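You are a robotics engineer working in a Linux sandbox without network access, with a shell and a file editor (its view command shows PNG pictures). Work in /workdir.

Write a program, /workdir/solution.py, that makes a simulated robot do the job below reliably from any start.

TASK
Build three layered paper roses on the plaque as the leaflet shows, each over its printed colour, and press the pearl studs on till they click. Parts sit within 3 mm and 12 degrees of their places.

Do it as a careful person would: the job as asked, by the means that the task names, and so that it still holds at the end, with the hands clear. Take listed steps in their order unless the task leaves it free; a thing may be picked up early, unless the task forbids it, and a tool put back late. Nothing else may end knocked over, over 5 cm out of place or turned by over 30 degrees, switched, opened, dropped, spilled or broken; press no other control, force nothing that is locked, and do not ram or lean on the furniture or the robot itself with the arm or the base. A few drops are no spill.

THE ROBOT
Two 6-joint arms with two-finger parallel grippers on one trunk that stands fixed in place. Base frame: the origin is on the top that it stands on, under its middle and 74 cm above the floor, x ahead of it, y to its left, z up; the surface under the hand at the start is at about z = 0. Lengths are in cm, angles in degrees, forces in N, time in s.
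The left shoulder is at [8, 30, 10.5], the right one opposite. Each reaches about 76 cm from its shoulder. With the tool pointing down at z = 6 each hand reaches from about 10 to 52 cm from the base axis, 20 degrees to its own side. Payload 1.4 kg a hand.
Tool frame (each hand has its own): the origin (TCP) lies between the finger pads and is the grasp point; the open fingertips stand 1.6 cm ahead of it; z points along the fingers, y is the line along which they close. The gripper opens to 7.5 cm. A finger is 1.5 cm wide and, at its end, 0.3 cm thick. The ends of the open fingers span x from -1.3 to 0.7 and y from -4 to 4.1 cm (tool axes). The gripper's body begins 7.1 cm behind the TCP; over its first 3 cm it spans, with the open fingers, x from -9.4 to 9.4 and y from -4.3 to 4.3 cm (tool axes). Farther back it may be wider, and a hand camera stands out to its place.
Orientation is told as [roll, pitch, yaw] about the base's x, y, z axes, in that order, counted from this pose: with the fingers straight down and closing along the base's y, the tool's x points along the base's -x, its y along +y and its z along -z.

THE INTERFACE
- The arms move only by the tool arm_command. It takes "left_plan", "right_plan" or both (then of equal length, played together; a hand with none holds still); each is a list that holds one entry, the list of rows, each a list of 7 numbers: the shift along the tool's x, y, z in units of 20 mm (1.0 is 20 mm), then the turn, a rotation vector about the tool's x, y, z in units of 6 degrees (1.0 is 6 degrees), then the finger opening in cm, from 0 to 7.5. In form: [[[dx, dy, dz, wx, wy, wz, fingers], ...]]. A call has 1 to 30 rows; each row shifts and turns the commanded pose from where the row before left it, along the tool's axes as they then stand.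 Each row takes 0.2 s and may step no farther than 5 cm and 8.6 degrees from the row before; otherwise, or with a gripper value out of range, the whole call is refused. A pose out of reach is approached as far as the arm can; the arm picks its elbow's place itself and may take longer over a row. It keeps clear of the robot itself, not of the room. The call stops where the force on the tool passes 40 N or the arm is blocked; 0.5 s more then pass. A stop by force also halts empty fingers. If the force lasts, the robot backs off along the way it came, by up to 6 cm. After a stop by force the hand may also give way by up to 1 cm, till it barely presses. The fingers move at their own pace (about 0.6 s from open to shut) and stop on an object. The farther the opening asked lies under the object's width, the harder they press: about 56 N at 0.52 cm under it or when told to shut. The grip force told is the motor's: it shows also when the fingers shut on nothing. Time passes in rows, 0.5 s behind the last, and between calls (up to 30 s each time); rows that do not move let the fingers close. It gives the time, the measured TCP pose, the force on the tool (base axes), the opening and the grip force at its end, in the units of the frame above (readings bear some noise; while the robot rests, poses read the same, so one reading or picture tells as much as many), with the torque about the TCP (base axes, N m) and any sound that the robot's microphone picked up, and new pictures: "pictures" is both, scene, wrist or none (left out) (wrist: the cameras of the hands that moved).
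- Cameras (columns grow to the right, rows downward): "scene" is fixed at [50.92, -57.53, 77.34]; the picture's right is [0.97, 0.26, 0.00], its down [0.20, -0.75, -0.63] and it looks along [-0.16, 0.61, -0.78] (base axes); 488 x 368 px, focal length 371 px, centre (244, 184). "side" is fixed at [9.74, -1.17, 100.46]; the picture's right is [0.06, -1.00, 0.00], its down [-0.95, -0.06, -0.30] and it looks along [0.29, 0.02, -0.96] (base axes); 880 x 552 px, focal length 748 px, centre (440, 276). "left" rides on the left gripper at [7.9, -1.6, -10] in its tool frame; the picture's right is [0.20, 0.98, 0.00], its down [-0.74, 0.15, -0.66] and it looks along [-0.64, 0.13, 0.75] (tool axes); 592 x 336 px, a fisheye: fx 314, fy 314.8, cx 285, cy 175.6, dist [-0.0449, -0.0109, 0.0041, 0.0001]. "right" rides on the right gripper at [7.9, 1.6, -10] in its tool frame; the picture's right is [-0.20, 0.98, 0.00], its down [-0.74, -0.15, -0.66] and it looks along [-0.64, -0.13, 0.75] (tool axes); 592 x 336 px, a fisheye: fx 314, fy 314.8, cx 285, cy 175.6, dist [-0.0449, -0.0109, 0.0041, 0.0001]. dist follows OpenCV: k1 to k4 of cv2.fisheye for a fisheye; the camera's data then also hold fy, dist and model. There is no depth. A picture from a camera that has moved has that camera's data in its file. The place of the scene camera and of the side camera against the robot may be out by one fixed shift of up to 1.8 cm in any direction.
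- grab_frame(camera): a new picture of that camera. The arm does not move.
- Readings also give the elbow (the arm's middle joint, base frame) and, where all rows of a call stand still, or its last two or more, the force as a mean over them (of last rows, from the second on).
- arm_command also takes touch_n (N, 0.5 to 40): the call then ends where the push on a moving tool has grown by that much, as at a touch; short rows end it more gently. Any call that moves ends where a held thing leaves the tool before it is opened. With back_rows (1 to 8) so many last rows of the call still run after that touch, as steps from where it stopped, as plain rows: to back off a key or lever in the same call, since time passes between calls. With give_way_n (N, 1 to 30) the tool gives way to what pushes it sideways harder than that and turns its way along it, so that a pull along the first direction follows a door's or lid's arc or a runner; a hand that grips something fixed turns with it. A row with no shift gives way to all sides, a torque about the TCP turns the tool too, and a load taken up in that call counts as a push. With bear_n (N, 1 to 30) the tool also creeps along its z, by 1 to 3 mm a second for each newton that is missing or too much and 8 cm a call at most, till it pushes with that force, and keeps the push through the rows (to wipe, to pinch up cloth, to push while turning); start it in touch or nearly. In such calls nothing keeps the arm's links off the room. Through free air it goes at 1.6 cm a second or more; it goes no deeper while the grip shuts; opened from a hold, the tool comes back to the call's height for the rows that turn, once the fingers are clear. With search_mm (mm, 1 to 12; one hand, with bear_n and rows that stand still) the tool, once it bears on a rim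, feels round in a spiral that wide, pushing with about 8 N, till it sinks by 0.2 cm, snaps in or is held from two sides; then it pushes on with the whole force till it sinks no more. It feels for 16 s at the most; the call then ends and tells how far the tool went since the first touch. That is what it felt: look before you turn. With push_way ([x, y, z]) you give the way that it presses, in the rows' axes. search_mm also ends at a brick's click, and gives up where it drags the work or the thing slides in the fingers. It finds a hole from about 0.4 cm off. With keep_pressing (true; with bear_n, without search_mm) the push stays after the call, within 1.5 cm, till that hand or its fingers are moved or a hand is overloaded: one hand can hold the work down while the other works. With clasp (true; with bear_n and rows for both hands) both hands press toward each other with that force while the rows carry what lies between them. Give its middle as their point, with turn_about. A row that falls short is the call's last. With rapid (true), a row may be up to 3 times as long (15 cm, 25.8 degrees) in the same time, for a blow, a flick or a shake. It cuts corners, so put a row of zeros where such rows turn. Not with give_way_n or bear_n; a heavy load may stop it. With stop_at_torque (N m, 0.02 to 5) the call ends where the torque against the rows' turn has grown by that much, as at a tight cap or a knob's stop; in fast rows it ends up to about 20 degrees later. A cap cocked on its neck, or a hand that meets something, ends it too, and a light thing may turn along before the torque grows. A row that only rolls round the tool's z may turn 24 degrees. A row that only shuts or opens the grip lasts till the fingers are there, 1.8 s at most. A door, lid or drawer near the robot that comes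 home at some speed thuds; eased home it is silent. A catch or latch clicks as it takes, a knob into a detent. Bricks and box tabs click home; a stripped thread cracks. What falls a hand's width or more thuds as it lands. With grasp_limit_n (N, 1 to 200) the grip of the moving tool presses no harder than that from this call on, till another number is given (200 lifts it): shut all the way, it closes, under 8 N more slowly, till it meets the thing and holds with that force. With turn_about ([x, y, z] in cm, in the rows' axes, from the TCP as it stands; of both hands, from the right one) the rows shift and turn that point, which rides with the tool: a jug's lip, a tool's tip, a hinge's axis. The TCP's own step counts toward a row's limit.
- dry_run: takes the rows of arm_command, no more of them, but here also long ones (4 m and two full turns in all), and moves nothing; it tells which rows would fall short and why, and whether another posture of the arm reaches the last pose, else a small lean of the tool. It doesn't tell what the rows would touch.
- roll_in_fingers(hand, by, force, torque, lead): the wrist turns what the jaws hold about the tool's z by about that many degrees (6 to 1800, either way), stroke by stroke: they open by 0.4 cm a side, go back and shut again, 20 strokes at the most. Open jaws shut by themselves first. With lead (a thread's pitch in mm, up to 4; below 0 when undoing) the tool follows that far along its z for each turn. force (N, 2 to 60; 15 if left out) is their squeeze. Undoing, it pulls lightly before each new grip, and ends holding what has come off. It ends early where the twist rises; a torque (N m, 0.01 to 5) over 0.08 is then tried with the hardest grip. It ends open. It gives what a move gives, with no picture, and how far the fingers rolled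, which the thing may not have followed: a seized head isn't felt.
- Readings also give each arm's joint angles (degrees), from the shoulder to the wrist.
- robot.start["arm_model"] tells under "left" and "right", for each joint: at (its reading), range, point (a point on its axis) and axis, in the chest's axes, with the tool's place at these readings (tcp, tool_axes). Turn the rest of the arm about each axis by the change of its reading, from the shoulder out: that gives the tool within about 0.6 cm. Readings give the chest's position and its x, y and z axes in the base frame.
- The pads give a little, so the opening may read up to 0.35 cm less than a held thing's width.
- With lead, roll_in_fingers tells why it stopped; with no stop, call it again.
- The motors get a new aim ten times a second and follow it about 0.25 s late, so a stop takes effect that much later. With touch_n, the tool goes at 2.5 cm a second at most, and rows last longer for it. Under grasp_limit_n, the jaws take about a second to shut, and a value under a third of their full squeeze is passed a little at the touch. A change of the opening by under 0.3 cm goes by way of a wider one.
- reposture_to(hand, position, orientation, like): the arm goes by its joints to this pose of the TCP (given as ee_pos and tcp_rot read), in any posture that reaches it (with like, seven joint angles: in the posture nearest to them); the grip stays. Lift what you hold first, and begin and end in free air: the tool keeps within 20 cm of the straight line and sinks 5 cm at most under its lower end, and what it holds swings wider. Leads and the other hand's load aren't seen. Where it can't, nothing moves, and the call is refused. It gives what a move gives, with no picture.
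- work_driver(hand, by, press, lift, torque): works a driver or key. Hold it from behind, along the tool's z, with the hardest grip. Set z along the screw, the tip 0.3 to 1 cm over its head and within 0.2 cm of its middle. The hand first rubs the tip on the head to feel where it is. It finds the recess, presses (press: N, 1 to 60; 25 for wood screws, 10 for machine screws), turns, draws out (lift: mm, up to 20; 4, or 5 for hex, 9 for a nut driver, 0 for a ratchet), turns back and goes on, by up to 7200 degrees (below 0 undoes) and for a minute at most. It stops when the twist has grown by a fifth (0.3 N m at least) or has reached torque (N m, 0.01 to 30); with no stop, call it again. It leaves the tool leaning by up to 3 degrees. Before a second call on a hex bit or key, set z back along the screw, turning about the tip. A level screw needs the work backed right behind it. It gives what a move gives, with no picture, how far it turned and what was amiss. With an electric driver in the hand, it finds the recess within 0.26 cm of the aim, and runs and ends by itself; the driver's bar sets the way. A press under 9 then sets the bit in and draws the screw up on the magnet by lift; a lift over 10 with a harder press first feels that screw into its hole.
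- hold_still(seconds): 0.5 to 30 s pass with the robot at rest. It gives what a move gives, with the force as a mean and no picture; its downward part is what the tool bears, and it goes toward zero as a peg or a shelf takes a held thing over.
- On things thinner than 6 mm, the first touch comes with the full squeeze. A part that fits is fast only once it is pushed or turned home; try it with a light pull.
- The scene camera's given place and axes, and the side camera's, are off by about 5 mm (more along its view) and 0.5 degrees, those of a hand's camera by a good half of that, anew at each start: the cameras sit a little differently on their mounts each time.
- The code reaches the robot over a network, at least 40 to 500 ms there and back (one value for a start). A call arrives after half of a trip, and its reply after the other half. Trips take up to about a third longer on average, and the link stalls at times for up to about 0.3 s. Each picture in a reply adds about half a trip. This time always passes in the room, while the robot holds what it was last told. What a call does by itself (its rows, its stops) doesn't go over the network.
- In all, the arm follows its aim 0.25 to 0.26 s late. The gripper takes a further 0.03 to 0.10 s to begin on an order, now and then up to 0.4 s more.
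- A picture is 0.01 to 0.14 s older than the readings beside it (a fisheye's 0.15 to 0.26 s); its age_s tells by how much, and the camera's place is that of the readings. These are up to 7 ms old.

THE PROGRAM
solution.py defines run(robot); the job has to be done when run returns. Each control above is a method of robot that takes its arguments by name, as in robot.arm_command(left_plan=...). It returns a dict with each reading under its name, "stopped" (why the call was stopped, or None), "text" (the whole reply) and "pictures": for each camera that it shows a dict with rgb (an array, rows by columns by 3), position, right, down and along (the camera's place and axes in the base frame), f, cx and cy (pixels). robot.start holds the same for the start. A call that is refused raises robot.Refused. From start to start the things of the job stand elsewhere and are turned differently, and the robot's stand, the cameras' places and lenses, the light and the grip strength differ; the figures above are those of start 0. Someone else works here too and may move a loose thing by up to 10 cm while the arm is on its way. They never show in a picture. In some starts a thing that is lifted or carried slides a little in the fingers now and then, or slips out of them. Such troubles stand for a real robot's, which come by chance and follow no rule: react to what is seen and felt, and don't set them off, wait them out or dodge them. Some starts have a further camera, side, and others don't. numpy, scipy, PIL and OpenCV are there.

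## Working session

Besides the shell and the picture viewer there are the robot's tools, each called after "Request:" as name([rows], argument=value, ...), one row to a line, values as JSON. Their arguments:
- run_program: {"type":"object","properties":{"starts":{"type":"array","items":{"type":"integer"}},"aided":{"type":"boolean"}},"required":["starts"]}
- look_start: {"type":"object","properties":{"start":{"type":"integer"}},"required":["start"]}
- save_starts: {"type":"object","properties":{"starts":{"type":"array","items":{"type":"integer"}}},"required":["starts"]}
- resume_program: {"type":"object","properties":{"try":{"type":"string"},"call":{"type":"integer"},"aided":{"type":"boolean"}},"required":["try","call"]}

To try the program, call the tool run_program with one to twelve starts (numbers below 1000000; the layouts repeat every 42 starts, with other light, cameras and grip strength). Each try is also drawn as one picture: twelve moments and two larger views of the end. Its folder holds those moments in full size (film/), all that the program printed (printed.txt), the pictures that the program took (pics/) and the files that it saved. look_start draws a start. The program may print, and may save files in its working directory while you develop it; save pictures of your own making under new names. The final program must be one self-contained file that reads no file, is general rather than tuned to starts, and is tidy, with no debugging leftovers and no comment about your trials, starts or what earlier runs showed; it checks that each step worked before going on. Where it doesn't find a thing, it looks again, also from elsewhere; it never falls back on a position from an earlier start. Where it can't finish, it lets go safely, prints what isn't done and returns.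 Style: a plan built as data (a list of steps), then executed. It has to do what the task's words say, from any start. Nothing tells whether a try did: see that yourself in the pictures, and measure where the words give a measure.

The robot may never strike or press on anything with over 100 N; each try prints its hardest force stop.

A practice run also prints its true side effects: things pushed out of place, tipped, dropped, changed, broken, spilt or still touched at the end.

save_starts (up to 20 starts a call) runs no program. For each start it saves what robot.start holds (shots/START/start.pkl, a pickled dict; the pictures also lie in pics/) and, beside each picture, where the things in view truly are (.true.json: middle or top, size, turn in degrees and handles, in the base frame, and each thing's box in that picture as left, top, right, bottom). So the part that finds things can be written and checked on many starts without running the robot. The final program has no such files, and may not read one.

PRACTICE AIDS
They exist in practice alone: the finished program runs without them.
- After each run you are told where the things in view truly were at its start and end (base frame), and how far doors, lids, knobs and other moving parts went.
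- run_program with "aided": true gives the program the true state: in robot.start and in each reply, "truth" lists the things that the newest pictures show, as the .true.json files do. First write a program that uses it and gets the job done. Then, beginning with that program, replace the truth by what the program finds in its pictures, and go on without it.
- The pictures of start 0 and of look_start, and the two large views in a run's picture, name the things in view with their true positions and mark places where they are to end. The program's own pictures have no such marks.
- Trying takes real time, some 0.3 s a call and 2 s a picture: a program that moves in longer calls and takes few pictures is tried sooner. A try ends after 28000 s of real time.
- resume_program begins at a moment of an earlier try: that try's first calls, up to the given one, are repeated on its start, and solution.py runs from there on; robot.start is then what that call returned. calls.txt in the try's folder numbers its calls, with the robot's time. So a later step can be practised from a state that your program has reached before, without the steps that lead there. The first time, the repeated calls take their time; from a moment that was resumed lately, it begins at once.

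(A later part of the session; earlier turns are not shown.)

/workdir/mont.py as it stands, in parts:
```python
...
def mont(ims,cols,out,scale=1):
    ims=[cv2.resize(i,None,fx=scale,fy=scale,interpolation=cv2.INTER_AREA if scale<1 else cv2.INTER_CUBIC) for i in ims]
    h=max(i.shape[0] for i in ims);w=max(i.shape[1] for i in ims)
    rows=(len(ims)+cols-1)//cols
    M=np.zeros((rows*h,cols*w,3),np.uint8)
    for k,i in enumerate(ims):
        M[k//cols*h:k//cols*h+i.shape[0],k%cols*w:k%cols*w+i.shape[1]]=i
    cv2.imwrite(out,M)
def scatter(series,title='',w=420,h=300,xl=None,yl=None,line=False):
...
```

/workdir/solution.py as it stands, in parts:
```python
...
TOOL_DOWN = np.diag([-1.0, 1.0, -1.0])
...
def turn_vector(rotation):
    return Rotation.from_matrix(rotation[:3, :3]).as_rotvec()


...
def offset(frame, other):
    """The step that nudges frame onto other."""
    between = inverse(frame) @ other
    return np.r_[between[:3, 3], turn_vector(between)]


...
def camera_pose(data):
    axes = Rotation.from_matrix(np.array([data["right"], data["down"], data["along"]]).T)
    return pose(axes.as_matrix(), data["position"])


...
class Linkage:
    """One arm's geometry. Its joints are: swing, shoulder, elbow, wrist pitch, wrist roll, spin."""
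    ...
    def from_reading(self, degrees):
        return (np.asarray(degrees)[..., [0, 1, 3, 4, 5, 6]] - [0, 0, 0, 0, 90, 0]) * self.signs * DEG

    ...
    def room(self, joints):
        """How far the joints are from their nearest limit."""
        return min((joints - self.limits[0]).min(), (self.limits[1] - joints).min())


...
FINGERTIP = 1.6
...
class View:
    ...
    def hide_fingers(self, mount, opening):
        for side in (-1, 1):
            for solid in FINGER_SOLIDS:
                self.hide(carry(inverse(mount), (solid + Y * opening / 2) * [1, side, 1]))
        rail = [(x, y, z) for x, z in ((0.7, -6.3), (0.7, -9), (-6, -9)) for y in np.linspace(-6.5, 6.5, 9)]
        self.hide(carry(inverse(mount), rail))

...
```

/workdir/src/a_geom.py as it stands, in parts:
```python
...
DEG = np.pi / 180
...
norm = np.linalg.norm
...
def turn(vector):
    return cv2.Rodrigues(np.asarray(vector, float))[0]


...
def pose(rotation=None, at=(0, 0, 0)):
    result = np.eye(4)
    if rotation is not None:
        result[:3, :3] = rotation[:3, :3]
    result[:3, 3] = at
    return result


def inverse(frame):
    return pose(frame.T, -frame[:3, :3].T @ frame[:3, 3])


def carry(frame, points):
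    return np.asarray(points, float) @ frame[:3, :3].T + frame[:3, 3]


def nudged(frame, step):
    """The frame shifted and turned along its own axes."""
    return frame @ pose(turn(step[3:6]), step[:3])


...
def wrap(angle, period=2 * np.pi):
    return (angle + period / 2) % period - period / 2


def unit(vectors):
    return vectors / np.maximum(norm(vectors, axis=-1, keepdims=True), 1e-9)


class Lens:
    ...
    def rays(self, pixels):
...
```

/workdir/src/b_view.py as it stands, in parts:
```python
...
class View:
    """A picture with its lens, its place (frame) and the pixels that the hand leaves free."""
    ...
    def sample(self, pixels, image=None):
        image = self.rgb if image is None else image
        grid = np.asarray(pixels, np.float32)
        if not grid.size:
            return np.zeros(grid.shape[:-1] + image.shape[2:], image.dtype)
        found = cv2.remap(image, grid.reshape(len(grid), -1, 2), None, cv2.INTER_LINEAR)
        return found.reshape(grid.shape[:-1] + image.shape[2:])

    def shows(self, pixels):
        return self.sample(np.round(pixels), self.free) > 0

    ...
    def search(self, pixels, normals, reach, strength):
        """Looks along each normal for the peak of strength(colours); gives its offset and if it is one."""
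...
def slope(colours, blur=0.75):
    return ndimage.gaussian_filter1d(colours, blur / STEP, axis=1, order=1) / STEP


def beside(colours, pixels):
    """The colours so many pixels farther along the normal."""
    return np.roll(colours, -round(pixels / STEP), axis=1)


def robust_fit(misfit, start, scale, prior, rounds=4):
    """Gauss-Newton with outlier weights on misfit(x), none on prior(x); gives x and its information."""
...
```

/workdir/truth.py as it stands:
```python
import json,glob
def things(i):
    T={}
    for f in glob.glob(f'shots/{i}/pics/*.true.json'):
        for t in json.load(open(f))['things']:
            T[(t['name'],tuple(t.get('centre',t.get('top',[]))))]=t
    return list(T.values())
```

View /workdir/tmp/m.png

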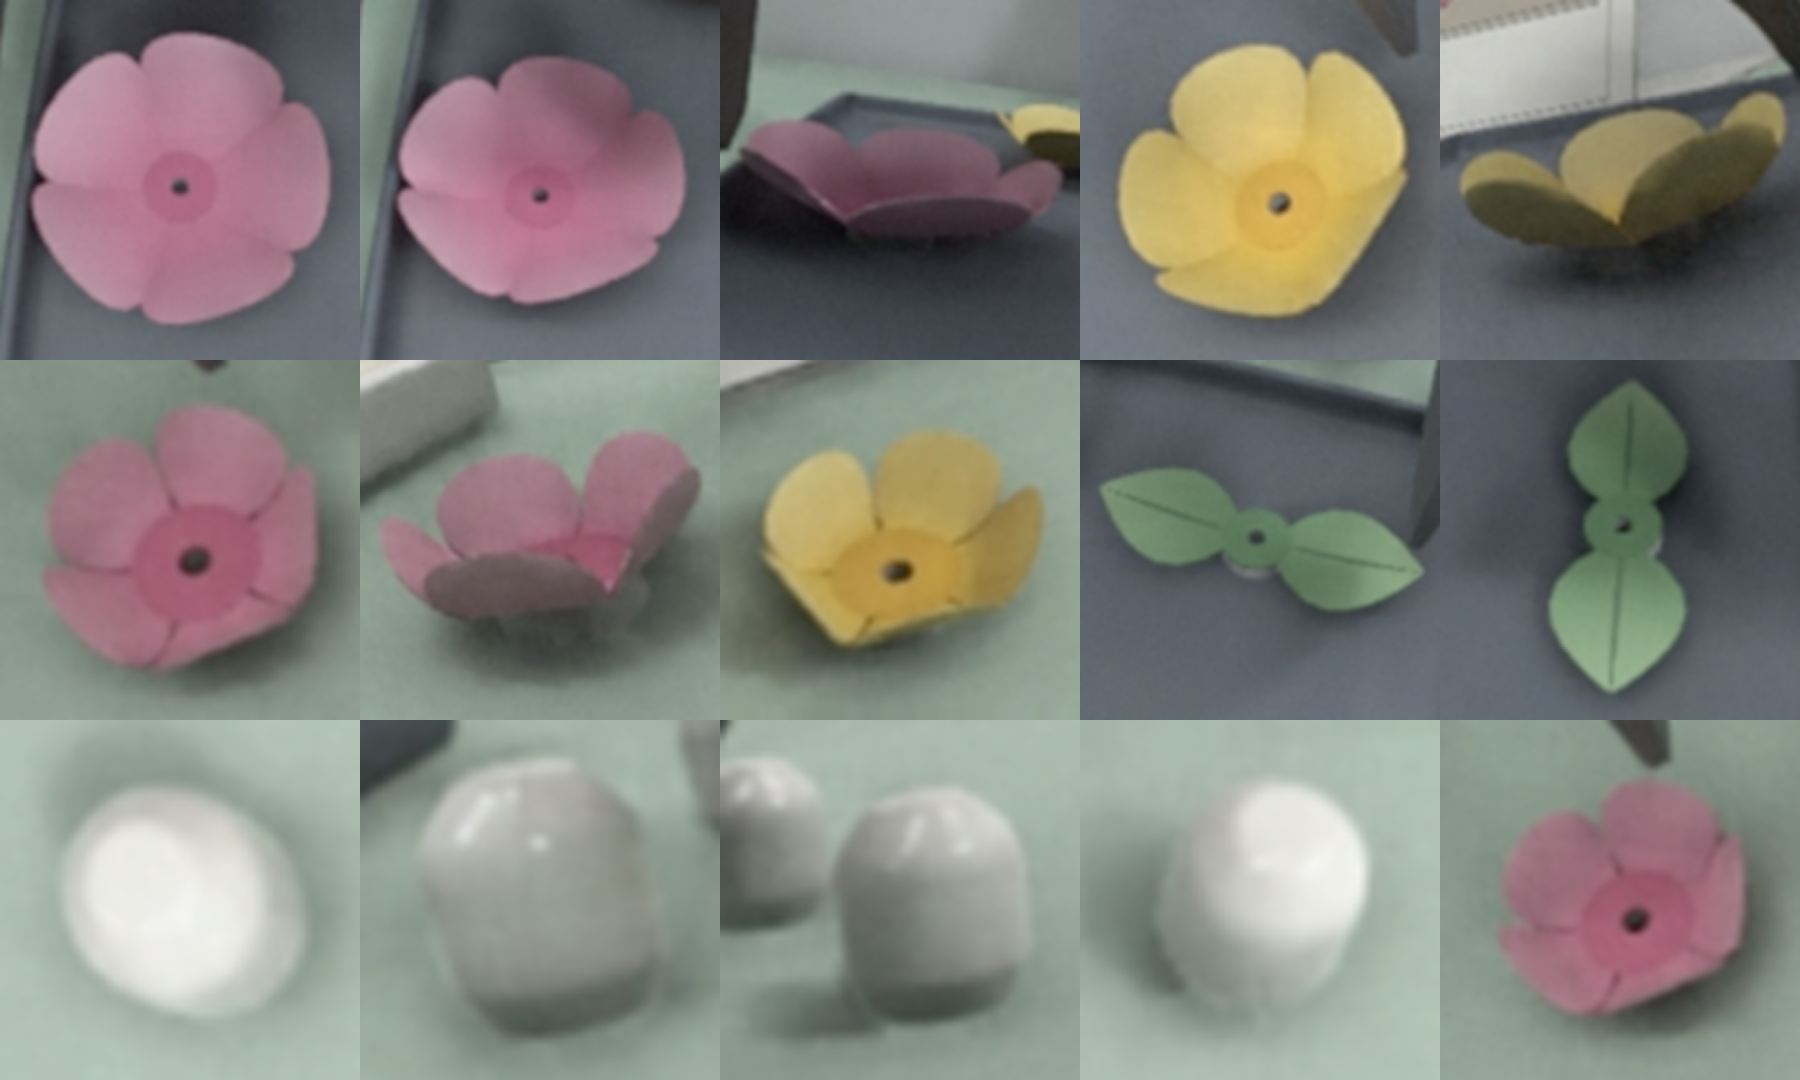

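```bash
cd /workdir && cat > src/c_parts.py <<'E'


# ---------------------------------------------------------------- the parts

# Hue, hue spread and least saturation of each paper colour.
TINTS = {"pink": (338, 24, 0.2), "yellow": (44, 17, 0.36), "purple": (270, 24, 0.2), "green": (112, 30, 0.25)}
HUB_RADIUS, HUB_HEIGHT, HOLE_RADIUS = 0.68, 0.45, 0.16


def tinted(colours, tint):
    """Which of these colours are the paper of this tint."""
    hue, strength, value = np.moveaxis(cv2.cvtColor(colours.astype(np.float32), cv2.COLOR_RGB2HSV), -1, 0)
    if tint == "pearl":
        return (greenness(colours) < 0.075) & (greenness(colours) > -0.04) & (strength < 0.17) & (value > 45)
    middle, spread, least = TINTS[tint]
    return (abs(wrap(hue - middle, 360)) < spread) & (strength > least) & (strength * value > 11)


def greenness(colours):
    return 1 - (colours[..., 0] + colours[..., 2] + 2) / (2 * colours[..., 1] + 2)


def ring(radius, height, count=24):
    angles = np.linspace(0, 2 * np.pi, count, endpoint=False)
    return np.c_[radius * np.cos(angles), radius * np.sin(angles), np.full(count, height)]


class Shape:
    """A part's outline as convex pieces. Its frame lies under the hub, with x along one lobe."""

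    def __init__(self, lobes, edge):
        self.lobes, self.edge = lobes, np.array(edge)
        self.radius, self.height = self.edge[:, 0].max(), self.edge[:, -1].max()
        if lobes:
            lobe = np.r_[self.edge, self.edge[:0:-1] * [1, -1, 1]]
            pieces = [lobe @ turn(Z * 2 * np.pi * k / lobes) for k in range(lobes)] + [ring(HUB_RADIUS, HUB_HEIGHT)]
        else:
            pieces = [np.concatenate([ring(*level) for level in edge])]
        self.corners = np.concatenate(pieces)
        self.pieces = np.split(np.arange(len(self.corners)), np.cumsum([len(piece) for piece in pieces])[:-1])

    def hulls(self, pixels):
        return [piece[cv2.convexHull(pixels[piece].astype(np.float32), returnPoints=False)[:, 0]]
                for piece in self.pieces]

    def draw(self, canvas, pixels):
        for hull in self.hulls(pixels):
            cv2.fillConvexPoly(canvas, np.round(pixels[hull] * 8).astype(np.int32), 1, shift=3)
        return canvas

    def outline(self, pixels):
        """Points on the silhouette, as weights of the corners, with their outward normals."""
        weights, normals, picks = [], [], np.eye(len(pixels))
        for hull in self.hulls(pixels):
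            following = np.roll(hull, -1)
            sides = pixels[following] - pixels[hull]
            run = np.r_[0, np.cumsum(norm(sides, axis=1))]
            share, side = np.modf(np.interp(np.arange(0, run[-1] - 0.1, 2), run, np.arange(len(run))))
            side = side.astype(int)
            weights += list(picks[hull[side]] * (1 - share[:, None]) + picks[following[side]] * share[:, None])
            normals += list(unit(sides[side, ::-1] * [1, -1]))
        weights, normals = np.reshape(weights, (-1, len(pixels))), np.reshape(normals, (-1, 2))
        corner = pixels.min(0) - 5
        covered = self.draw(np.zeros((2 * np.ptp(pixels, axis=0)[::-1] + 20).astype(int), np.uint8),
                            2 * (pixels - corner))
        outer = np.ones(len(weights), bool)
        for distance in (1.2, 2.5):
            probe = np.round(2 * (weights @ pixels + distance * normals - corner)).astype(int)
            outer &= covered[probe[:, 1], probe[:, 0]] == 0
        return weights[outer], normals[outer]


# Half the edge of one lobe from its tip inward; for the stud, radius and height along its side.
SHAPES = {
    "leaf": Shape(2, [(3.6, 0, 0.8), (3.3, 0.4, 0.74), (2.95, 0.75, 0.68), (2.55, 1.02, 0.61), (2.15, 1.14, 0.56), (1.75, 1.14, 0.51), (1.35, 1.0, 0.48), (0.95, 0.72, 0.46), (0.55, 0.3, 0.45)]),
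    "large": Shape(5, [(2.8, 0, 1.7), (2.76, 0.45, 1.66), (2.65, 0.85, 1.58), (2.45, 1.2, 1.42), (2.2, 1.38, 1.25), (1.9, 1.42, 1.05), (1.5, 1.25, 0.82), (1.0, 0.85, 0.6), (0.55, 0.4, 0.45)]),
    "medium": Shape(5, [(2.15, 0, 1.6), (2.12, 0.35, 1.57), (2.04, 0.65, 1.49), (1.88, 0.9, 1.35), (1.7, 1.03, 1.2), (1.45, 1.06, 1.0), (1.2, 0.95, 0.82), (0.9, 0.72, 0.62), (0.55, 0.4, 0.45)]),
    "small": Shape(5, [(1.55, 0, 1.3), (1.53, 0.23, 1.28), (1.48, 0.44, 1.22), (1.38, 0.6, 1.11), (1.26, 0.69, 1.0), (1.1, 0.71, 0.85), (0.92, 0.64, 0.7), (0.75, 0.54, 0.57), (0.55, 0.4, 0.45)]),
    "stud": Shape(0, [(0.55, 0), (0.7, 0.25), (0.7, 1.0), (0.55, 1.27), (0.3, 1.45)]),
}


def find_hole(view, frame):
    """The pixel of the hole's middle in a part at this pose in the camera frame, or None."""
    steps = np.linspace(-0.45, 0.45, 37)
    spots = np.dstack([*np.meshgrid(steps, steps), np.full((37, 37), HUB_HEIGHT)])
    pixels = view.lens.pixels(carry(frame, spots))
    if not view.shows(pixels).all():
        return None
    colours, disc = view.sample(pixels), norm(spots[..., :2], axis=2) < 0.45
    paper = np.median(colours[disc], axis=0)
    chroma = paper - paper.mean()
    gone = np.clip(1 - colours @ chroma / max(chroma @ chroma, 1), 0, 1) * disc
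    labels, count = ndimage.label(gone > 0.5)
    if not count:
        return None
    hole = labels == np.bincount(labels[labels > 0]).argmax()
    size = np.sqrt(hole.sum() / np.pi) * (steps[1] - steps[0]) / HOLE_RADIUS
    middle = spots[hole].mean(0)
    if not 0.65 < size < 1.3 or norm(spots[hole] - middle, axis=1).max() > 1.35 * size * HOLE_RADIUS:
        return None
    return view.lens.pixels(carry(frame, middle))


def match_outline(view, shape, tint, frame, reach):
    """Corner weights, found pixels and normals of the silhouette, and how many of its points are in view."""
    def paper_to_other(colours):
        inside, outside = beside(colours, -2), beside(colours, 2)
        if tint != "pearl":
            return norm(slope(colours), axis=2) / 2.5 * (tinted(inside, tint) & ~tinted(outside, tint))
        darker = outside.sum(2) < 0.6 * inside.sum(2)
        change = norm(slope(colours / colours.mean(2, keepdims=True).clip(1), 1), axis=2) / 0.012
        return (change + abs(slope(colours.mean(2))) / 8) * (tinted(inside, tint) & (darker | ~tinted(outside, tint)))

    pixels = view.lens.pixels(carry(frame, shape.corners))
    weights, normals = shape.outline(np.clip(pixels, -200, 800))
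    shift, found = view.search(weights @ pixels, normals, reach, paper_to_other)
    edges = weights @ pixels + normals * shift[:, None]
    return weights[found], edges[found], normals[found], view.shows(weights @ pixels).sum()


def fit_part(view, kind, tint, expected, stiffness, reaches):
    """Fits a part's pose in the camera frame to its silhouette and its hole.

    Gives the pose, the information on a step from it and the share of the visible outline that was found.
    """
    shape, step = SHAPES[kind], np.zeros(6)
    for reach in reaches:
        weights, edges, normals, visible = match_outline(view, shape, tint, nudged(expected, step), reach)
        points = weights @ shape.corners
        hole = find_hole(view, nudged(expected, step)) if shape.lobes and reach < 4 else None
        if hole is not None:
            points, edges, normals = np.r_[points, [Z * HUB_HEIGHT] * 16], np.r_[edges, [hole] * 16], np.r_[normals, np.tile(np.eye(2), (8, 1))]

        def misfit(x):
            return ((view.lens.pixels(carry(nudged(expected, x), points)) - edges) * normals).sum(1)

        step, information = robust_fit(misfit, step, max(0.7, reach / 4), lambda x: stiffness @ x, 3)
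    return nudged(expected, step), information, (abs(misfit(step)[:len(weights)]) < 1).sum() / max(visible, 12)
E
cat > shapefit.py <<'E'
from dev import *
from truth import things
def load(f):
    c=json.load(open(f[:-4]+'.json'));c['rgb']=cv2.imread(f)[...,::-1].copy();return c
def kt(name):
    k=[k for k in SHAPES if k in name]
    if not k: return None,None
    k=k[0];return k,{'leaf':'green','stud':'pearl'}.get(k) or name.split()[1]
def tile(v,k,t,F,size=220):
    px=v.lens.pixels(carry(F,SHAPES[k].corners));c=(px.min(0)+px.max(0))/2;s=int(np.ptp(px,axis=0).max()*.6)+4;c=np.round(c)
    im=cv2.resize(cv2.getRectSubPix(np.clip(255*(v.rgb/255)**.7,0,255).astype(np.uint8)[...,::-1].copy(),(2*s+1,2*s+1),tuple(c)),(size,size),interpolation=cv2.INTER_CUBIC)
    w,n=SHAPES[k].outline(px);_,e,_,_=match_outline(v,SHAPES[k],t,F,2)
    h=find_hole(v,F) if k!='stud' else None
    for P,col in ((w@px,(255,0,0)),(e,(0,0,255)),(v.lens.pixels(carry(F,[Z*HUB_HEIGHT])),(255,255,0)),([] if h is None else [h],(0,0,255))):
        for p in P: cv2.circle(im,tuple(int(x) for x in ((p-c+s+.5)*size/(2*s+1)-.5)*16),12,col,-1,cv2.LINE_AA,4)
    return im
if __name__=='__main__':
    D=[];TH=things(0)
    for f in sorted(glob.glob('runs/004_start0/pics/*t.png')+glob.glob('runs/006_start0/pics/*t.png')):
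        v=View(load(f))
        for th in TH:
            k,t=kt(th['name'])
            if not k or th['tilt']: continue
            W=pose(turn(Z*th['yaw']*DEG),[*th['centre'][:2],th['foot_top_z'][0]]);F=inverse(v.frame)@W
            c=carry(F,Z*SHAPES[k].height*.6);p=v.lens.pixels(c)
            if norm(c)>23 or not(30<p[0]<560 and 0<p[1]<330): continue
            m=cv2.morphologyEx(tinted(cv2.GaussianBlur(v.rgb,(0,0),1),t).astype(np.uint8),cv2.MORPH_OPEN,np.ones((3,3)))
            n,lab,st,cen=cv2.connectedComponentsWithStats(m)
            A=SHAPES[k].draw(np.zeros((800,1000),np.uint8),v.lens.pixels(carry(F,SHAPES[k].corners))+200).sum()
            C=[i for i in range(1,n) if .6<st[i,4]/A<1.5 and norm(cen[i]-p)<55]
            if not C: continue
            F[:3,3]+=v.lens.rays(cen[min(C,key=lambda i:norm(cen[i]-p))])*norm(c)-c
            R=[(fit_part(v,k,t,F@pose(turn(Z*a*DEG)),np.diag(1/np.array([1,1,1,.05,.05,.2 if k!='stud' else .001])),(8,5,3,2)),a) for a in ((0,36) if SHAPES[k].lobes==5 else (0,))]
            (G,I,q),a=max(R,key=lambda r:r[0][2])
            print(f[5:8],f.split('/')[-1],k,t,a,round(q,2),end=' | ')
            if q>.35: D.append((v,k,t,G))
    pickle.dump([(v.__dict__,k,t,G) for v,k,t,G in D],open('tmp/sf.pkl','wb'))
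    D.sort(key=lambda d:d[1])
    mont([tile(*d,180) for d in D],10,'tmp/m.png')
E
python3 shapefit.py
```

```text
004 000_left.png leaf green 0 0.46 | 004 007_right.png small yellow 0 0.7 | 004 008_right.png small yellow 0 0.63 | 004 019_left.png leaf green 0 0.61 | 004 026_left.png leaf green 0 0.64 | 004 026_left.png leaf green 0 0.76 | 004 027_left.png leaf green 0 0.67 | 004 027_left.png large pink 0 0.77 | 004 027_left.png leaf green 0 0.71 | 004 028_left.png large pink 0 0.69 | 004 028_left.png leaf green 0 0.76 | 004 028_left.png large yellow 0 0.5 | 004 030_left.png large pink 0 0.6 | 004 030_left.png leaf green 0 0.71 | 004 030_left.png large yellow 0 0.44 | 004 031_left.png large pink 0 0.29 | 004 031_left.png leaf green 0 0.76 | 004 031_left.png large yellow 0 0.39 | 004 035_right.png medium pink 0 0.69 | 004 035_right.png medium yellow 0 0.65 | 004 035_right.png stud pearl 0 0.67 | 004 036_right.png medium pink 0 0.69 | 004 036_right.png medium yellow 0 0.55 | 004 036_right.png stud pearl 0 0.57 | 004 037_right.png medium yellow 0 0.62 | 004 037_right.png stud pearl 0 0.58 | 004 041_right.png medium pink 0 0.52 | 004 041_right.png stud pearl 0 0.91 | 004 042_right.png medium pink 0 0.67 | 004 042_right.png stud pearl 0 0.98 | 004 044_right.png stud pearl 0 0.59 | 004 048_right.png small pink 0 0.72 | 004 048_right.png small yellow 0 0.62 | 004 049_right.png small pink 0 0.7 | 004 049_right.png small yellow 0 0.63 | 004 050_right.png small yellow 36 0.48 | 006 000_left.png leaf green 0 0.46 | 006 010_left.png leaf green 0 0.67 | 006 010_left.png leaf green 0 0.15 | 006 010_left.png large yellow 0 0.8 | 006 010_left.png leaf green 0 0.65 | 006 024_left.png small pink 0 0.89 | 
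```

View /workdir/tmp/m.png

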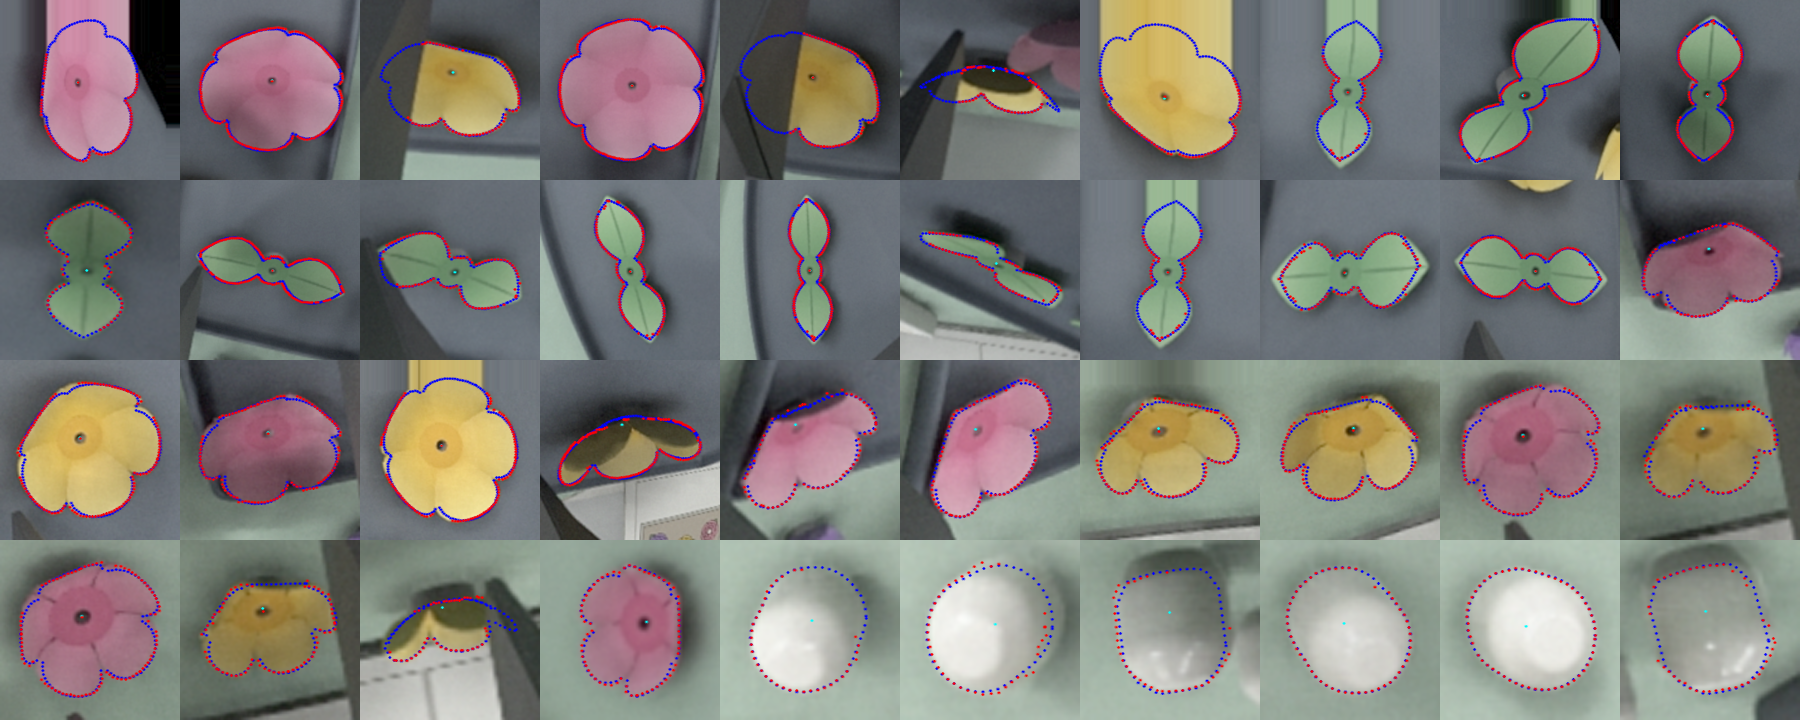

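```bash
cd /workdir && cat arm2.py; cat e5.py; head -c 3000 runs/008_start*/printed.txt | head -70
```

```text
np.set_printoptions(precision=2,suppress=True,linewidth=200,floatmode='fixed',sign=' ')
LOG=[]
def rv(R): return Rot.from_matrix(R).as_rotvec()
class Arm2:
    def __init__(s,robot,name):
        s.robot=robot;s.name=name;s.K=Kin(robot.start['arm_model'][name]);s.take(robot.start)
        s.cp=s.p.copy();s.cR=s.R.copy();s.qc=s.q.copy();s.grip=7.5
        s.up=np.radians([.45,1.5,.6,1.5,.9,.85]);s.dn=np.radians([.45,1.5,1.5,.9,.9,.85])
    def take(s,r):
        s.r=r;s.p=np.array(r[s.name+'_ee_pos']);s.R=rot_of(r[s.name+'_tcp_rot'])
        s.q=s.K.ik(s.p,s.R,np.radians(np.array(r[s.name+'_joint angles'])[IDX]));s.w=r[s.name+'_grip_width']
    def play(s,Q,g=None,**kw):
        s.grip=s.grip if g is None else g
        rows=[]
        for q in Q:
            q=np.clip(q,s.K.rng[:,0]+.01,s.K.rng[:,1]-.01)
            p,R,_=s.K.fk(q)
            rows.append([float(v) for v in [*(s.cR.T@(p-s.cp)/2),*(np.degrees(rv(s.cR.T@R))/6),s.grip]]);s.cp,s.cR,s.qc=p,R,q
        for i in range(0,len(rows),30):
            q0=s.q
            r=s.robot.arm_command(**{s.name+'_plan':[rows[i:i+30]]},**(kw if i+30>=len(rows) else {}))
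            s.take(r);LOG.append(dict(arm=s.name,q0=q0,Q=np.array(Q[i:i+30]),q=s.q,r=r))
            ex=[l for l in r['text'].split('\n') if not l.startswith(('left_','right_','chest','clock','pictures')) and 'joints allow' not in l]
            if ex: print(ex)
        return r
    def joints(s,q,g=None,**kw):
        n=1
        while True:
            Q=[s.qc+(q-s.qc)*k/n for k in range(n+1)];F=[s.K.fk(x) for x in Q]
            m=max(max(np.linalg.norm(a[0]-b[0])/4,np.linalg.norm(rv(a[1].T@b[1]))/.14) for a,b in zip(F,F[1:]))
            if m<=1:break
            n=int(np.ceil(n*m))
        return s.play(Q[1:]+[q],g,**kw)
    def go(s,p,R,g=None,**kw):
        return s.joints(s.K.ik(np.array(p,float),R,s.q),g,**kw)
    def look(s):
        r=s.robot.grab_frame(camera=s.name);LOG.append(dict(arm=s.name,q=s.q,look=r,r=s.r));return r['pictures'][s.name]
    def settle(s,p,R,tol=.03,n=10,hold=3,verbose=True):
        qt=s.K.ik(np.array(p,float),R,s.q)
        for i in range(n):
            e=qt-s.q
            if np.linalg.norm(s.p-p)<tol and abs(e).max()<.01:break
            act=abs(e)>np.radians([.03,.03,.03,.06,.08,.2])
            mid=qt+(s.up-s.dn)/2*.5
            pulse=np.where(act,qt+np.where(e>0,s.up,-s.dn),mid)
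            s.play([pulse]*hold+[mid])
            e2=qt-s.q
            s.up+=np.where(act&(e>0),.7*e2,0);s.dn-=np.where(act&(e<0),.7*e2,0)
            if verbose:print(i,s.p-p,np.degrees(e2),np.degrees(np.where(act,pulse-qt,0)))
def run(robot):
    L=Arm2(robot,'left')
    L.go([36,25,10],rot_of([0,0,20]))
    for j in range(5):
        L.play([L.q]*2)
        r=robot.reposture_to(hand='left',position=list(map(float,L.p)),orientation=list(map(float,rpy_of(L.R))))
        L.cp,L.cR,L.qc=L.p.copy(),L.R.copy(),L.q.copy();L.take(r)
        q0=L.qc.copy();e=np.eye(6)[j]*np.radians(.5 if j==0 else 1)
        LOG.append(dict(mark=j))
        for a in list(np.arange(0,3.1,.2))+list(np.arange(1,-2.6,-.2))+[3]*4+[-2.5]*4+[2]*3+[2.5]*3+[-1.5]*3+[-2]*3:
            L.play([q0+e*a])
    pickle.dump((LOG,robot.start),open('log.pkl','wb'))
```

```bash
cd /workdir && ls runs; cat > t9.py <<'E'
from dev import *
LOG,s=pickle.load(open(glob.glob('runs/008*/log.pkl')[0],'rb'))
S=[]
for l in LOG:
    if 'mark' in l: j=l['mark'];S.append([])
    elif S: S[-1].append((l['Q'][-1][j]/DEG,l['q'][j]/DEG,l['r']['clock']))
T=[]
for j,a in enumerate(S):
    a=np.array(a);n=np.arange(len(a));T.append(scatter([(n,a[:,0]-a[0,0]),(n,a[:,1]-a[0,0])],str(j),600,400,line=True))
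print(np.diff(a[:8,2]))
mont(T,3,'tmp/m.png')
E
python3 t9.py
```

```text
003_start1
004_start0
005_start0
006_start0
007_start0
008_start0
009_start0
009_start12
009_start2
009_start6
010_start0
[1. 1. 1. 1. 1. 1. 1.]
```

View /workdir/tmp/m.png

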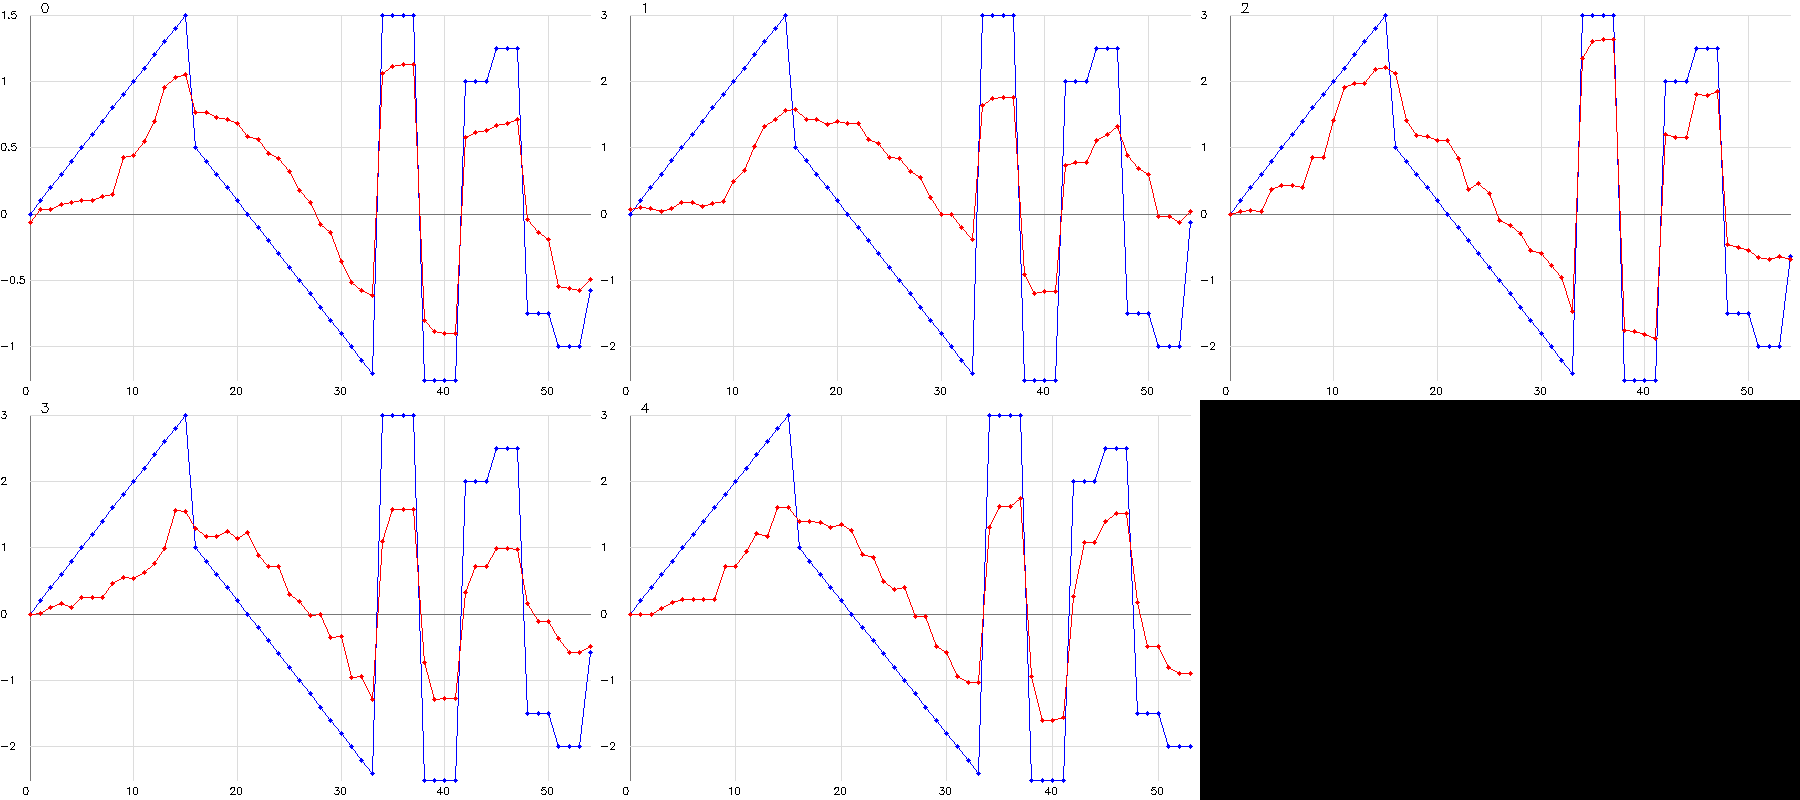

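```bash
cd /workdir && cat > src/e_arm.py <<'E'


# ---------------------------------------------------------------- moving an arm

# How far each joint's command must lead before the joint slides, backward and forward.
FRICTION_LAG = np.array([[0.5, 1.5, 1.1, 1.35, 1.2, 0.9], [0.5, 1.4, 0.75, 1.35, 1.2, 0.9]]) * DEG
GIVE = 0.2  # the share of a command that a joint follows before it slides
WIDE_OPEN = 7.5


class Trouble(Exception):
    """A step didn't come off."""


class Arm:
    """Drives one arm by its joints and knows how its readings differ from the truth."""

    def __init__(self, robot, name):
        self.robot, self.name = robot, name
        self.linkage = Linkage(robot.start["arm_model"][name], Z * 10.5)
        self.error = np.zeros(9)  # six joint offsets and the shift of the base
        self.lag = FRICTION_LAG.copy()
        self.balance = np.ones(3, np.float32)
        self.note(robot.start)
        self.aim, self.opening = self.joints, WIDE_OPEN
        self.mount = self.given_mount = inverse(self.read) @ camera_pose(robot.start["pictures"][name])

    def note(self, reply):
        self.reply = reply
        turned = Rotation.from_euler("xyz", reply[f"{self.name}_tcp_rot"], degrees=True).as_matrix()
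        self.read = pose(turned @ TOOL_DOWN, reply[f"{self.name}_ee_pos"])
        self.joints = self.linkage.solve(self.read)
        if self.joints is None:
            self.joints = self.linkage.from_reading(reply[f"{self.name}_joint angles"])
        self.width = reply[f"{self.name}_grip_width"]

    def tool_at(self, joints, error=None):
        error = self.error if error is None else error
        return pose(at=error[6:]) @ self.linkage.tool(joints + error[:6])

    @property
    def tool(self):
        return self.tool_at(self.joints)

    def solve(self, tool, room=2.5 * DEG):
        """The joint readings that truly put the tool there, or None."""
        joints = self.linkage.solve(pose(at=-self.error[6:]) @ tool)
        if joints is None or self.linkage.room(joints - self.error[:6]) < room:
            return None
        return joints - self.error[:6]

    def look(self):
        view = View(self.robot.grab_frame(camera=self.name)["pictures"][self.name])
        view.joints, view.frame = self.joints, self.tool @ self.mount
        view.rgb *= self.balance
        view.hide_fingers(self.mount, self.width)
        return view

    def command(self, aims, opening=None, rest=2, pace=1.0, **options):
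        """Leads the joints' command through these aims and lets it rest for some rows."""
        self.opening = self.opening if opening is None else opening
        steps = []
        for aim in aims:
            aim = np.clip(aim, self.linkage.limits[0] + 0.5 * DEG, self.linkage.limits[1] - 0.5 * DEG)
            count, excess = 0.5, 2
            while excess > 1:
                count = int(np.ceil(count * excess))
                tools = [self.linkage.tool(joints) for joints in np.linspace(self.aim, aim, count + 1)]
                leg = np.array([offset(*pair) for pair in zip(tools, tools[1:])])
                excess = max(norm(leg[:, :3], axis=1).max() / 4, norm(leg[:, 3:], axis=1).max() / (8 * DEG)) / pace
            steps += list(leg)
            self.aim = aim
        rows = [[*map(float, step / np.repeat([2, 6 * DEG], 3)), float(self.opening)]
                for step in steps + [np.zeros(6)] * rest]
        for first in range(0, len(rows), 30):
            self.note(self.robot.arm_command(**{f"{self.name}_plan": [rows[first:first + 30]]}, **options))
            if self.reply["stopped"] or "out of reach" in self.reply["text"]:
                reason = self.reply["stopped"] or "out of reach"
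                self.take_stock()
                raise Trouble(f"the {self.name} arm stopped: {reason}")

    def take_stock(self):
        """Sets the commanded pose to where the hand is, after a call that was cut short."""
        self.aim = self.joints
        try:
            self.note(self.robot.reposture_to(hand=self.name, position=list(self.reply[f"{self.name}_ee_pos"]),
                                              orientation=list(self.reply[f"{self.name}_tcp_rot"])))
        except self.robot.Refused:
            pass

    def lead(self, aim, joints, goal):
        """The command that takes joints to the goal in spite of their friction."""
        way = np.sign(goal - joints)
        slack = np.where(way > 0, self.lag[1], self.lag[0]) - way * (aim - joints)
        distance = abs(goal - joints)
        return aim + way * np.clip(distance + slack, 0.7 * distance, distance / GIVE)

    def move(self, *goals, **options):
        """Takes the joints through these goals, and learns their lag from where they end."""
        aims, aim, before, joints = [], self.aim, self.joints, self.joints
        for goal in goals:
            aim, before, joints = self.lead(aim, joints, goal), joints, goal
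            aims += [aim - 0.9 * (goal - before), aim] if abs(goal - before).max() > DEG else [aim]
        self.command(aims, **options)
        for lag, usual, way in zip(self.lag, FRICTION_LAG, (-1, 1)):
            seen = way * (self.aim - self.joints)
            slid = (way * (self.joints - before) > 0.6 * DEG) & (abs(seen / usual - 1) < 0.7)
            lag += 0.3 * slid * (seen - lag)

    def correction(self, tool, point):
        """The joints that bring this point of the tool to its place with the least motion."""
        now = self.tool
        jacobian = self.linkage.jacobian(self.joints + self.error[:6])
        jacobian[:3] += np.cross(jacobian[3:].T, now[:3, :3] @ point).T
        weights = np.array([1, 1, 0.6, 1.2, 1.2, 1.2])[:, None]
        miss = np.r_[carry(tool, point) - carry(now, point), turn_vector(tool @ inverse(now))]
        system = np.r_[jacobian * weights, 4 * np.eye(6)]
        return self.joints + np.linalg.lstsq(system, np.r_[miss * weights[:, 0], np.zeros(6)], rcond=None)[0]

    def settle(self, tool, across=0.06, upright=0.1, point=Z * FINGERTIP, tries=10):
        """Creeps till a point of the tool is within these distances of its place."""
        for _ in range(tries):
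            miss = carry(tool, point) - carry(self.tool, point)
            if norm(miss[:2]) < across and abs(miss[2]) < upright:
                return True
            self.move(self.correction(tool, point))
        return False
E
cat > devlog.py <<'E'


import pickle as _pk, time as _tm
np.set_printoptions(precision=2,suppress=True,linewidth=200,floatmode='fixed',sign=' ')
LOG=[]
class Tap:
    def __init__(s,robot):
        s._r=robot;s.start=robot.start;s.Refused=robot.Refused;s.truth={}
    def __getattr__(s,n):
        f=getattr(s._r,n)
        def g(**k):
            r=f(**k);LOG.append(dict(call=n,kw=k,r=r))
            if n!='grab_frame':
                ex=[l[:260] for l in r['text'].split('\n') if not l.startswith(('left_','right_','chest','clock','pictures')) and 'joints allow' not in l and l.strip()]
                if ex: print('  #%d'%len(LOG),ex)
            return r
        return g
_look=Arm.look
def _look2(s):
    v=_look(s);LOG[-1].update(arm=s.name,joints=s.joints,frame=v.frame,mount=s.mount,width=s.width,balance=s.balance,error=s.error.copy());v.log=LOG[-1];v.n=len(LOG);return v
Arm.look=_look2
_run=run
def run(robot):
    t=_tm.process_time()
    try: _run(Tap(robot))
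    finally: _pk.dump((LOG,robot.start),open('log.pkl','wb'));print('cpu %.0f pics %d'%(_tm.process_time()-t,sum('frame' in l for l in LOG)))
E
cat > e8.py <<'E'
def run(robot):
    a=Arm(robot,'left');rng=np.random.default_rng(0);out=[]
    for p,yaw in (([30,25,10],20),([22,12,10],-60),([40,5,10],40)):
        T0=pose(turn(Z*yaw*DEG)@TOOL_DOWN,p);a.move(a.solve(T0))
        for k in range(8):
            T=pose(at=rng.normal(size=3)*([.15,.15,.1] if k%2 else [1,1,.5]))@a.tool
            if k%2==0: a.move(a.solve(T))
            E=[]
            for i in range(10):
                m=carry(T,Z*1.6)-carry(a.tool,Z*1.6);E.append('%.1f/%.1f'%(norm(m[:2])*10,m[2]*10))
                if norm(m[:2])<.03 and abs(m[2])<.08: break
                a.move(a.correction(T,Z*1.6))
            out.append(' '.join(E))
    print('\n'.join(out));print(a.lag/DEG)
E
cat src/*.py e8.py devlog.py > solution.py
```

```text
(no output)
```

Request:
run_program(starts=[0], aided=true)

```text
start 0: the program crashed; ended at 125 s after 84 calls; force stops 0; side effects: none; picture: runs/011_start0/film.png
truly, at the start (base frame, cm): rose plaque middle [37.6, 10.8, 2.0], turned -14.0 degrees; paper leaf pair middle [28.2, 27.6, 0.8], turned 4.0 degrees; large pink petal layer middle [37.7, 39.2, 1.2], turned -80.0 degrees; medium pink petal layer middle [49.9, -27.3, 1.2], turned -95.0 degrees; small pink petal layer middle [43.6, -2.5, 0.6], turned 124.0 degrees; paper leaf pair middle [37.5, 28.3, 0.8], turned 4.0 degrees; large yellow petal layer middle [46.0, 35.0, 1.2], turned 167.0 degrees; medium yellow petal layer middle [40.7, -22.7, 1.2], turned -125.0 degrees; small yellow petal layer middle [50.2, -4.2, 0.6], turned 95.0 degrees; paper leaf pair middle [46.9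, 28.9, 0.8], turned 4.0 degrees; large purple petal layer middle [20.2, 35.1, 1.0], turned 148.0 degrees; medium purple petal layer middle [14.8, -0.6, 0.8], turned -128.0 degrees; small purple petal layer middle [57.9, -23.3, 0.6], turned 126.0 degrees; pearl stud middle [17.2, 11.0, 0.7], turned 103.0 degrees; pearl stud middle [40.4, -33.4, 0.7], turned 51.0 degrees; pearl stud middle [44.3, -34.3, 0.7], turned 125.0 degrees
truly, at the end (base frame, cm): rose plaque middle [37.6, 10.8, 2.0], turned -14.0 degrees; paper leaf pair middle [28.2, 27.6, 0.8], turned 4.0 degrees; large pink petal layer middle [37.7, 39.2, 1.2], turned -80.0 degrees; medium pink petal layer middle [49.9, -27.3, 1.2], turned -95.0 degrees; small pink petal layer middle [43.6, -2.5, 0.6], turned 124.0 degrees; paper leaf pair middle [37.5, 28.3, 0.8], turned 4.0 degrees; large yellow petal layer middle [46.0, 35.0, 1.2], turned 167.0 degrees; medium yellow petal layer middle [40.7, -22.7, 1.2], turned -125.0 degrees; small yellow petal layer middle [50.2, -4.2, 0.6], turned 95.0 degrees; paper leaf pair middle [46.9, 28.9, 0.8], turned 4.0 degrees; large purple petal layer middle [20.2, 35.1, 1.0], turned 148.0 degrees; medium purple petal layer middle [14.8, -0.6, 0.8], turned -128.0 degrees; small purple petal layer middle [57.9, -23.3, 0.6], turned 126.0 degrees; pearl stud middle [17.2, 11.0, 0.7], turned 103.0 degrees; pearl stud middle [40.4, -33.4, 0.7], turned 51.0 degrees; pearl stud middle [44.3, -34.3, 0.7], turned 125.0 degrees
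cpu 0 pics 0
Traceback (most recent call last):
  File "solution.py", line 685, in run
    try: _run(Tap(robot))
         ~~~~^^^^^^^^^^^^
  File "solution.py", line 653, in run
    if k%2==0: a.move(a.solve(T))
               ~~~~~~^^^^^^^^^^^^
  File "solution.py", line 621, in move
    aim, before, joints = self.lead(aim, joints, goal), joints, goal
                          ~~~~~~~~~^^^^^^^^^^^^^^^^^^^
  File "solution.py", line 612, in lead
    way = np.sign(goal - joints)
                  ~~~~~^~~~~~~~
TypeError: unsupported operand type(s) for -: 'NoneType' and 'float'
```

```bash
cd /workdir && sed -i 's/\[22,12,10\],-60/[22,12,8],-20/; s/\[40,5,10\],40/[40,12,9],60/; s/@TOOL_DOWN,p)/@turn(Y*-.1)@TOOL_DOWN,p)/; s/if k%2==0: a.move(a.solve(T))/if k%2==0 and a.solve(T) is not None: a.move(a.solve(T))/' e8.py && cat src/*.py e8.py devlog.py > solution.py
```

```text
(no output)
```

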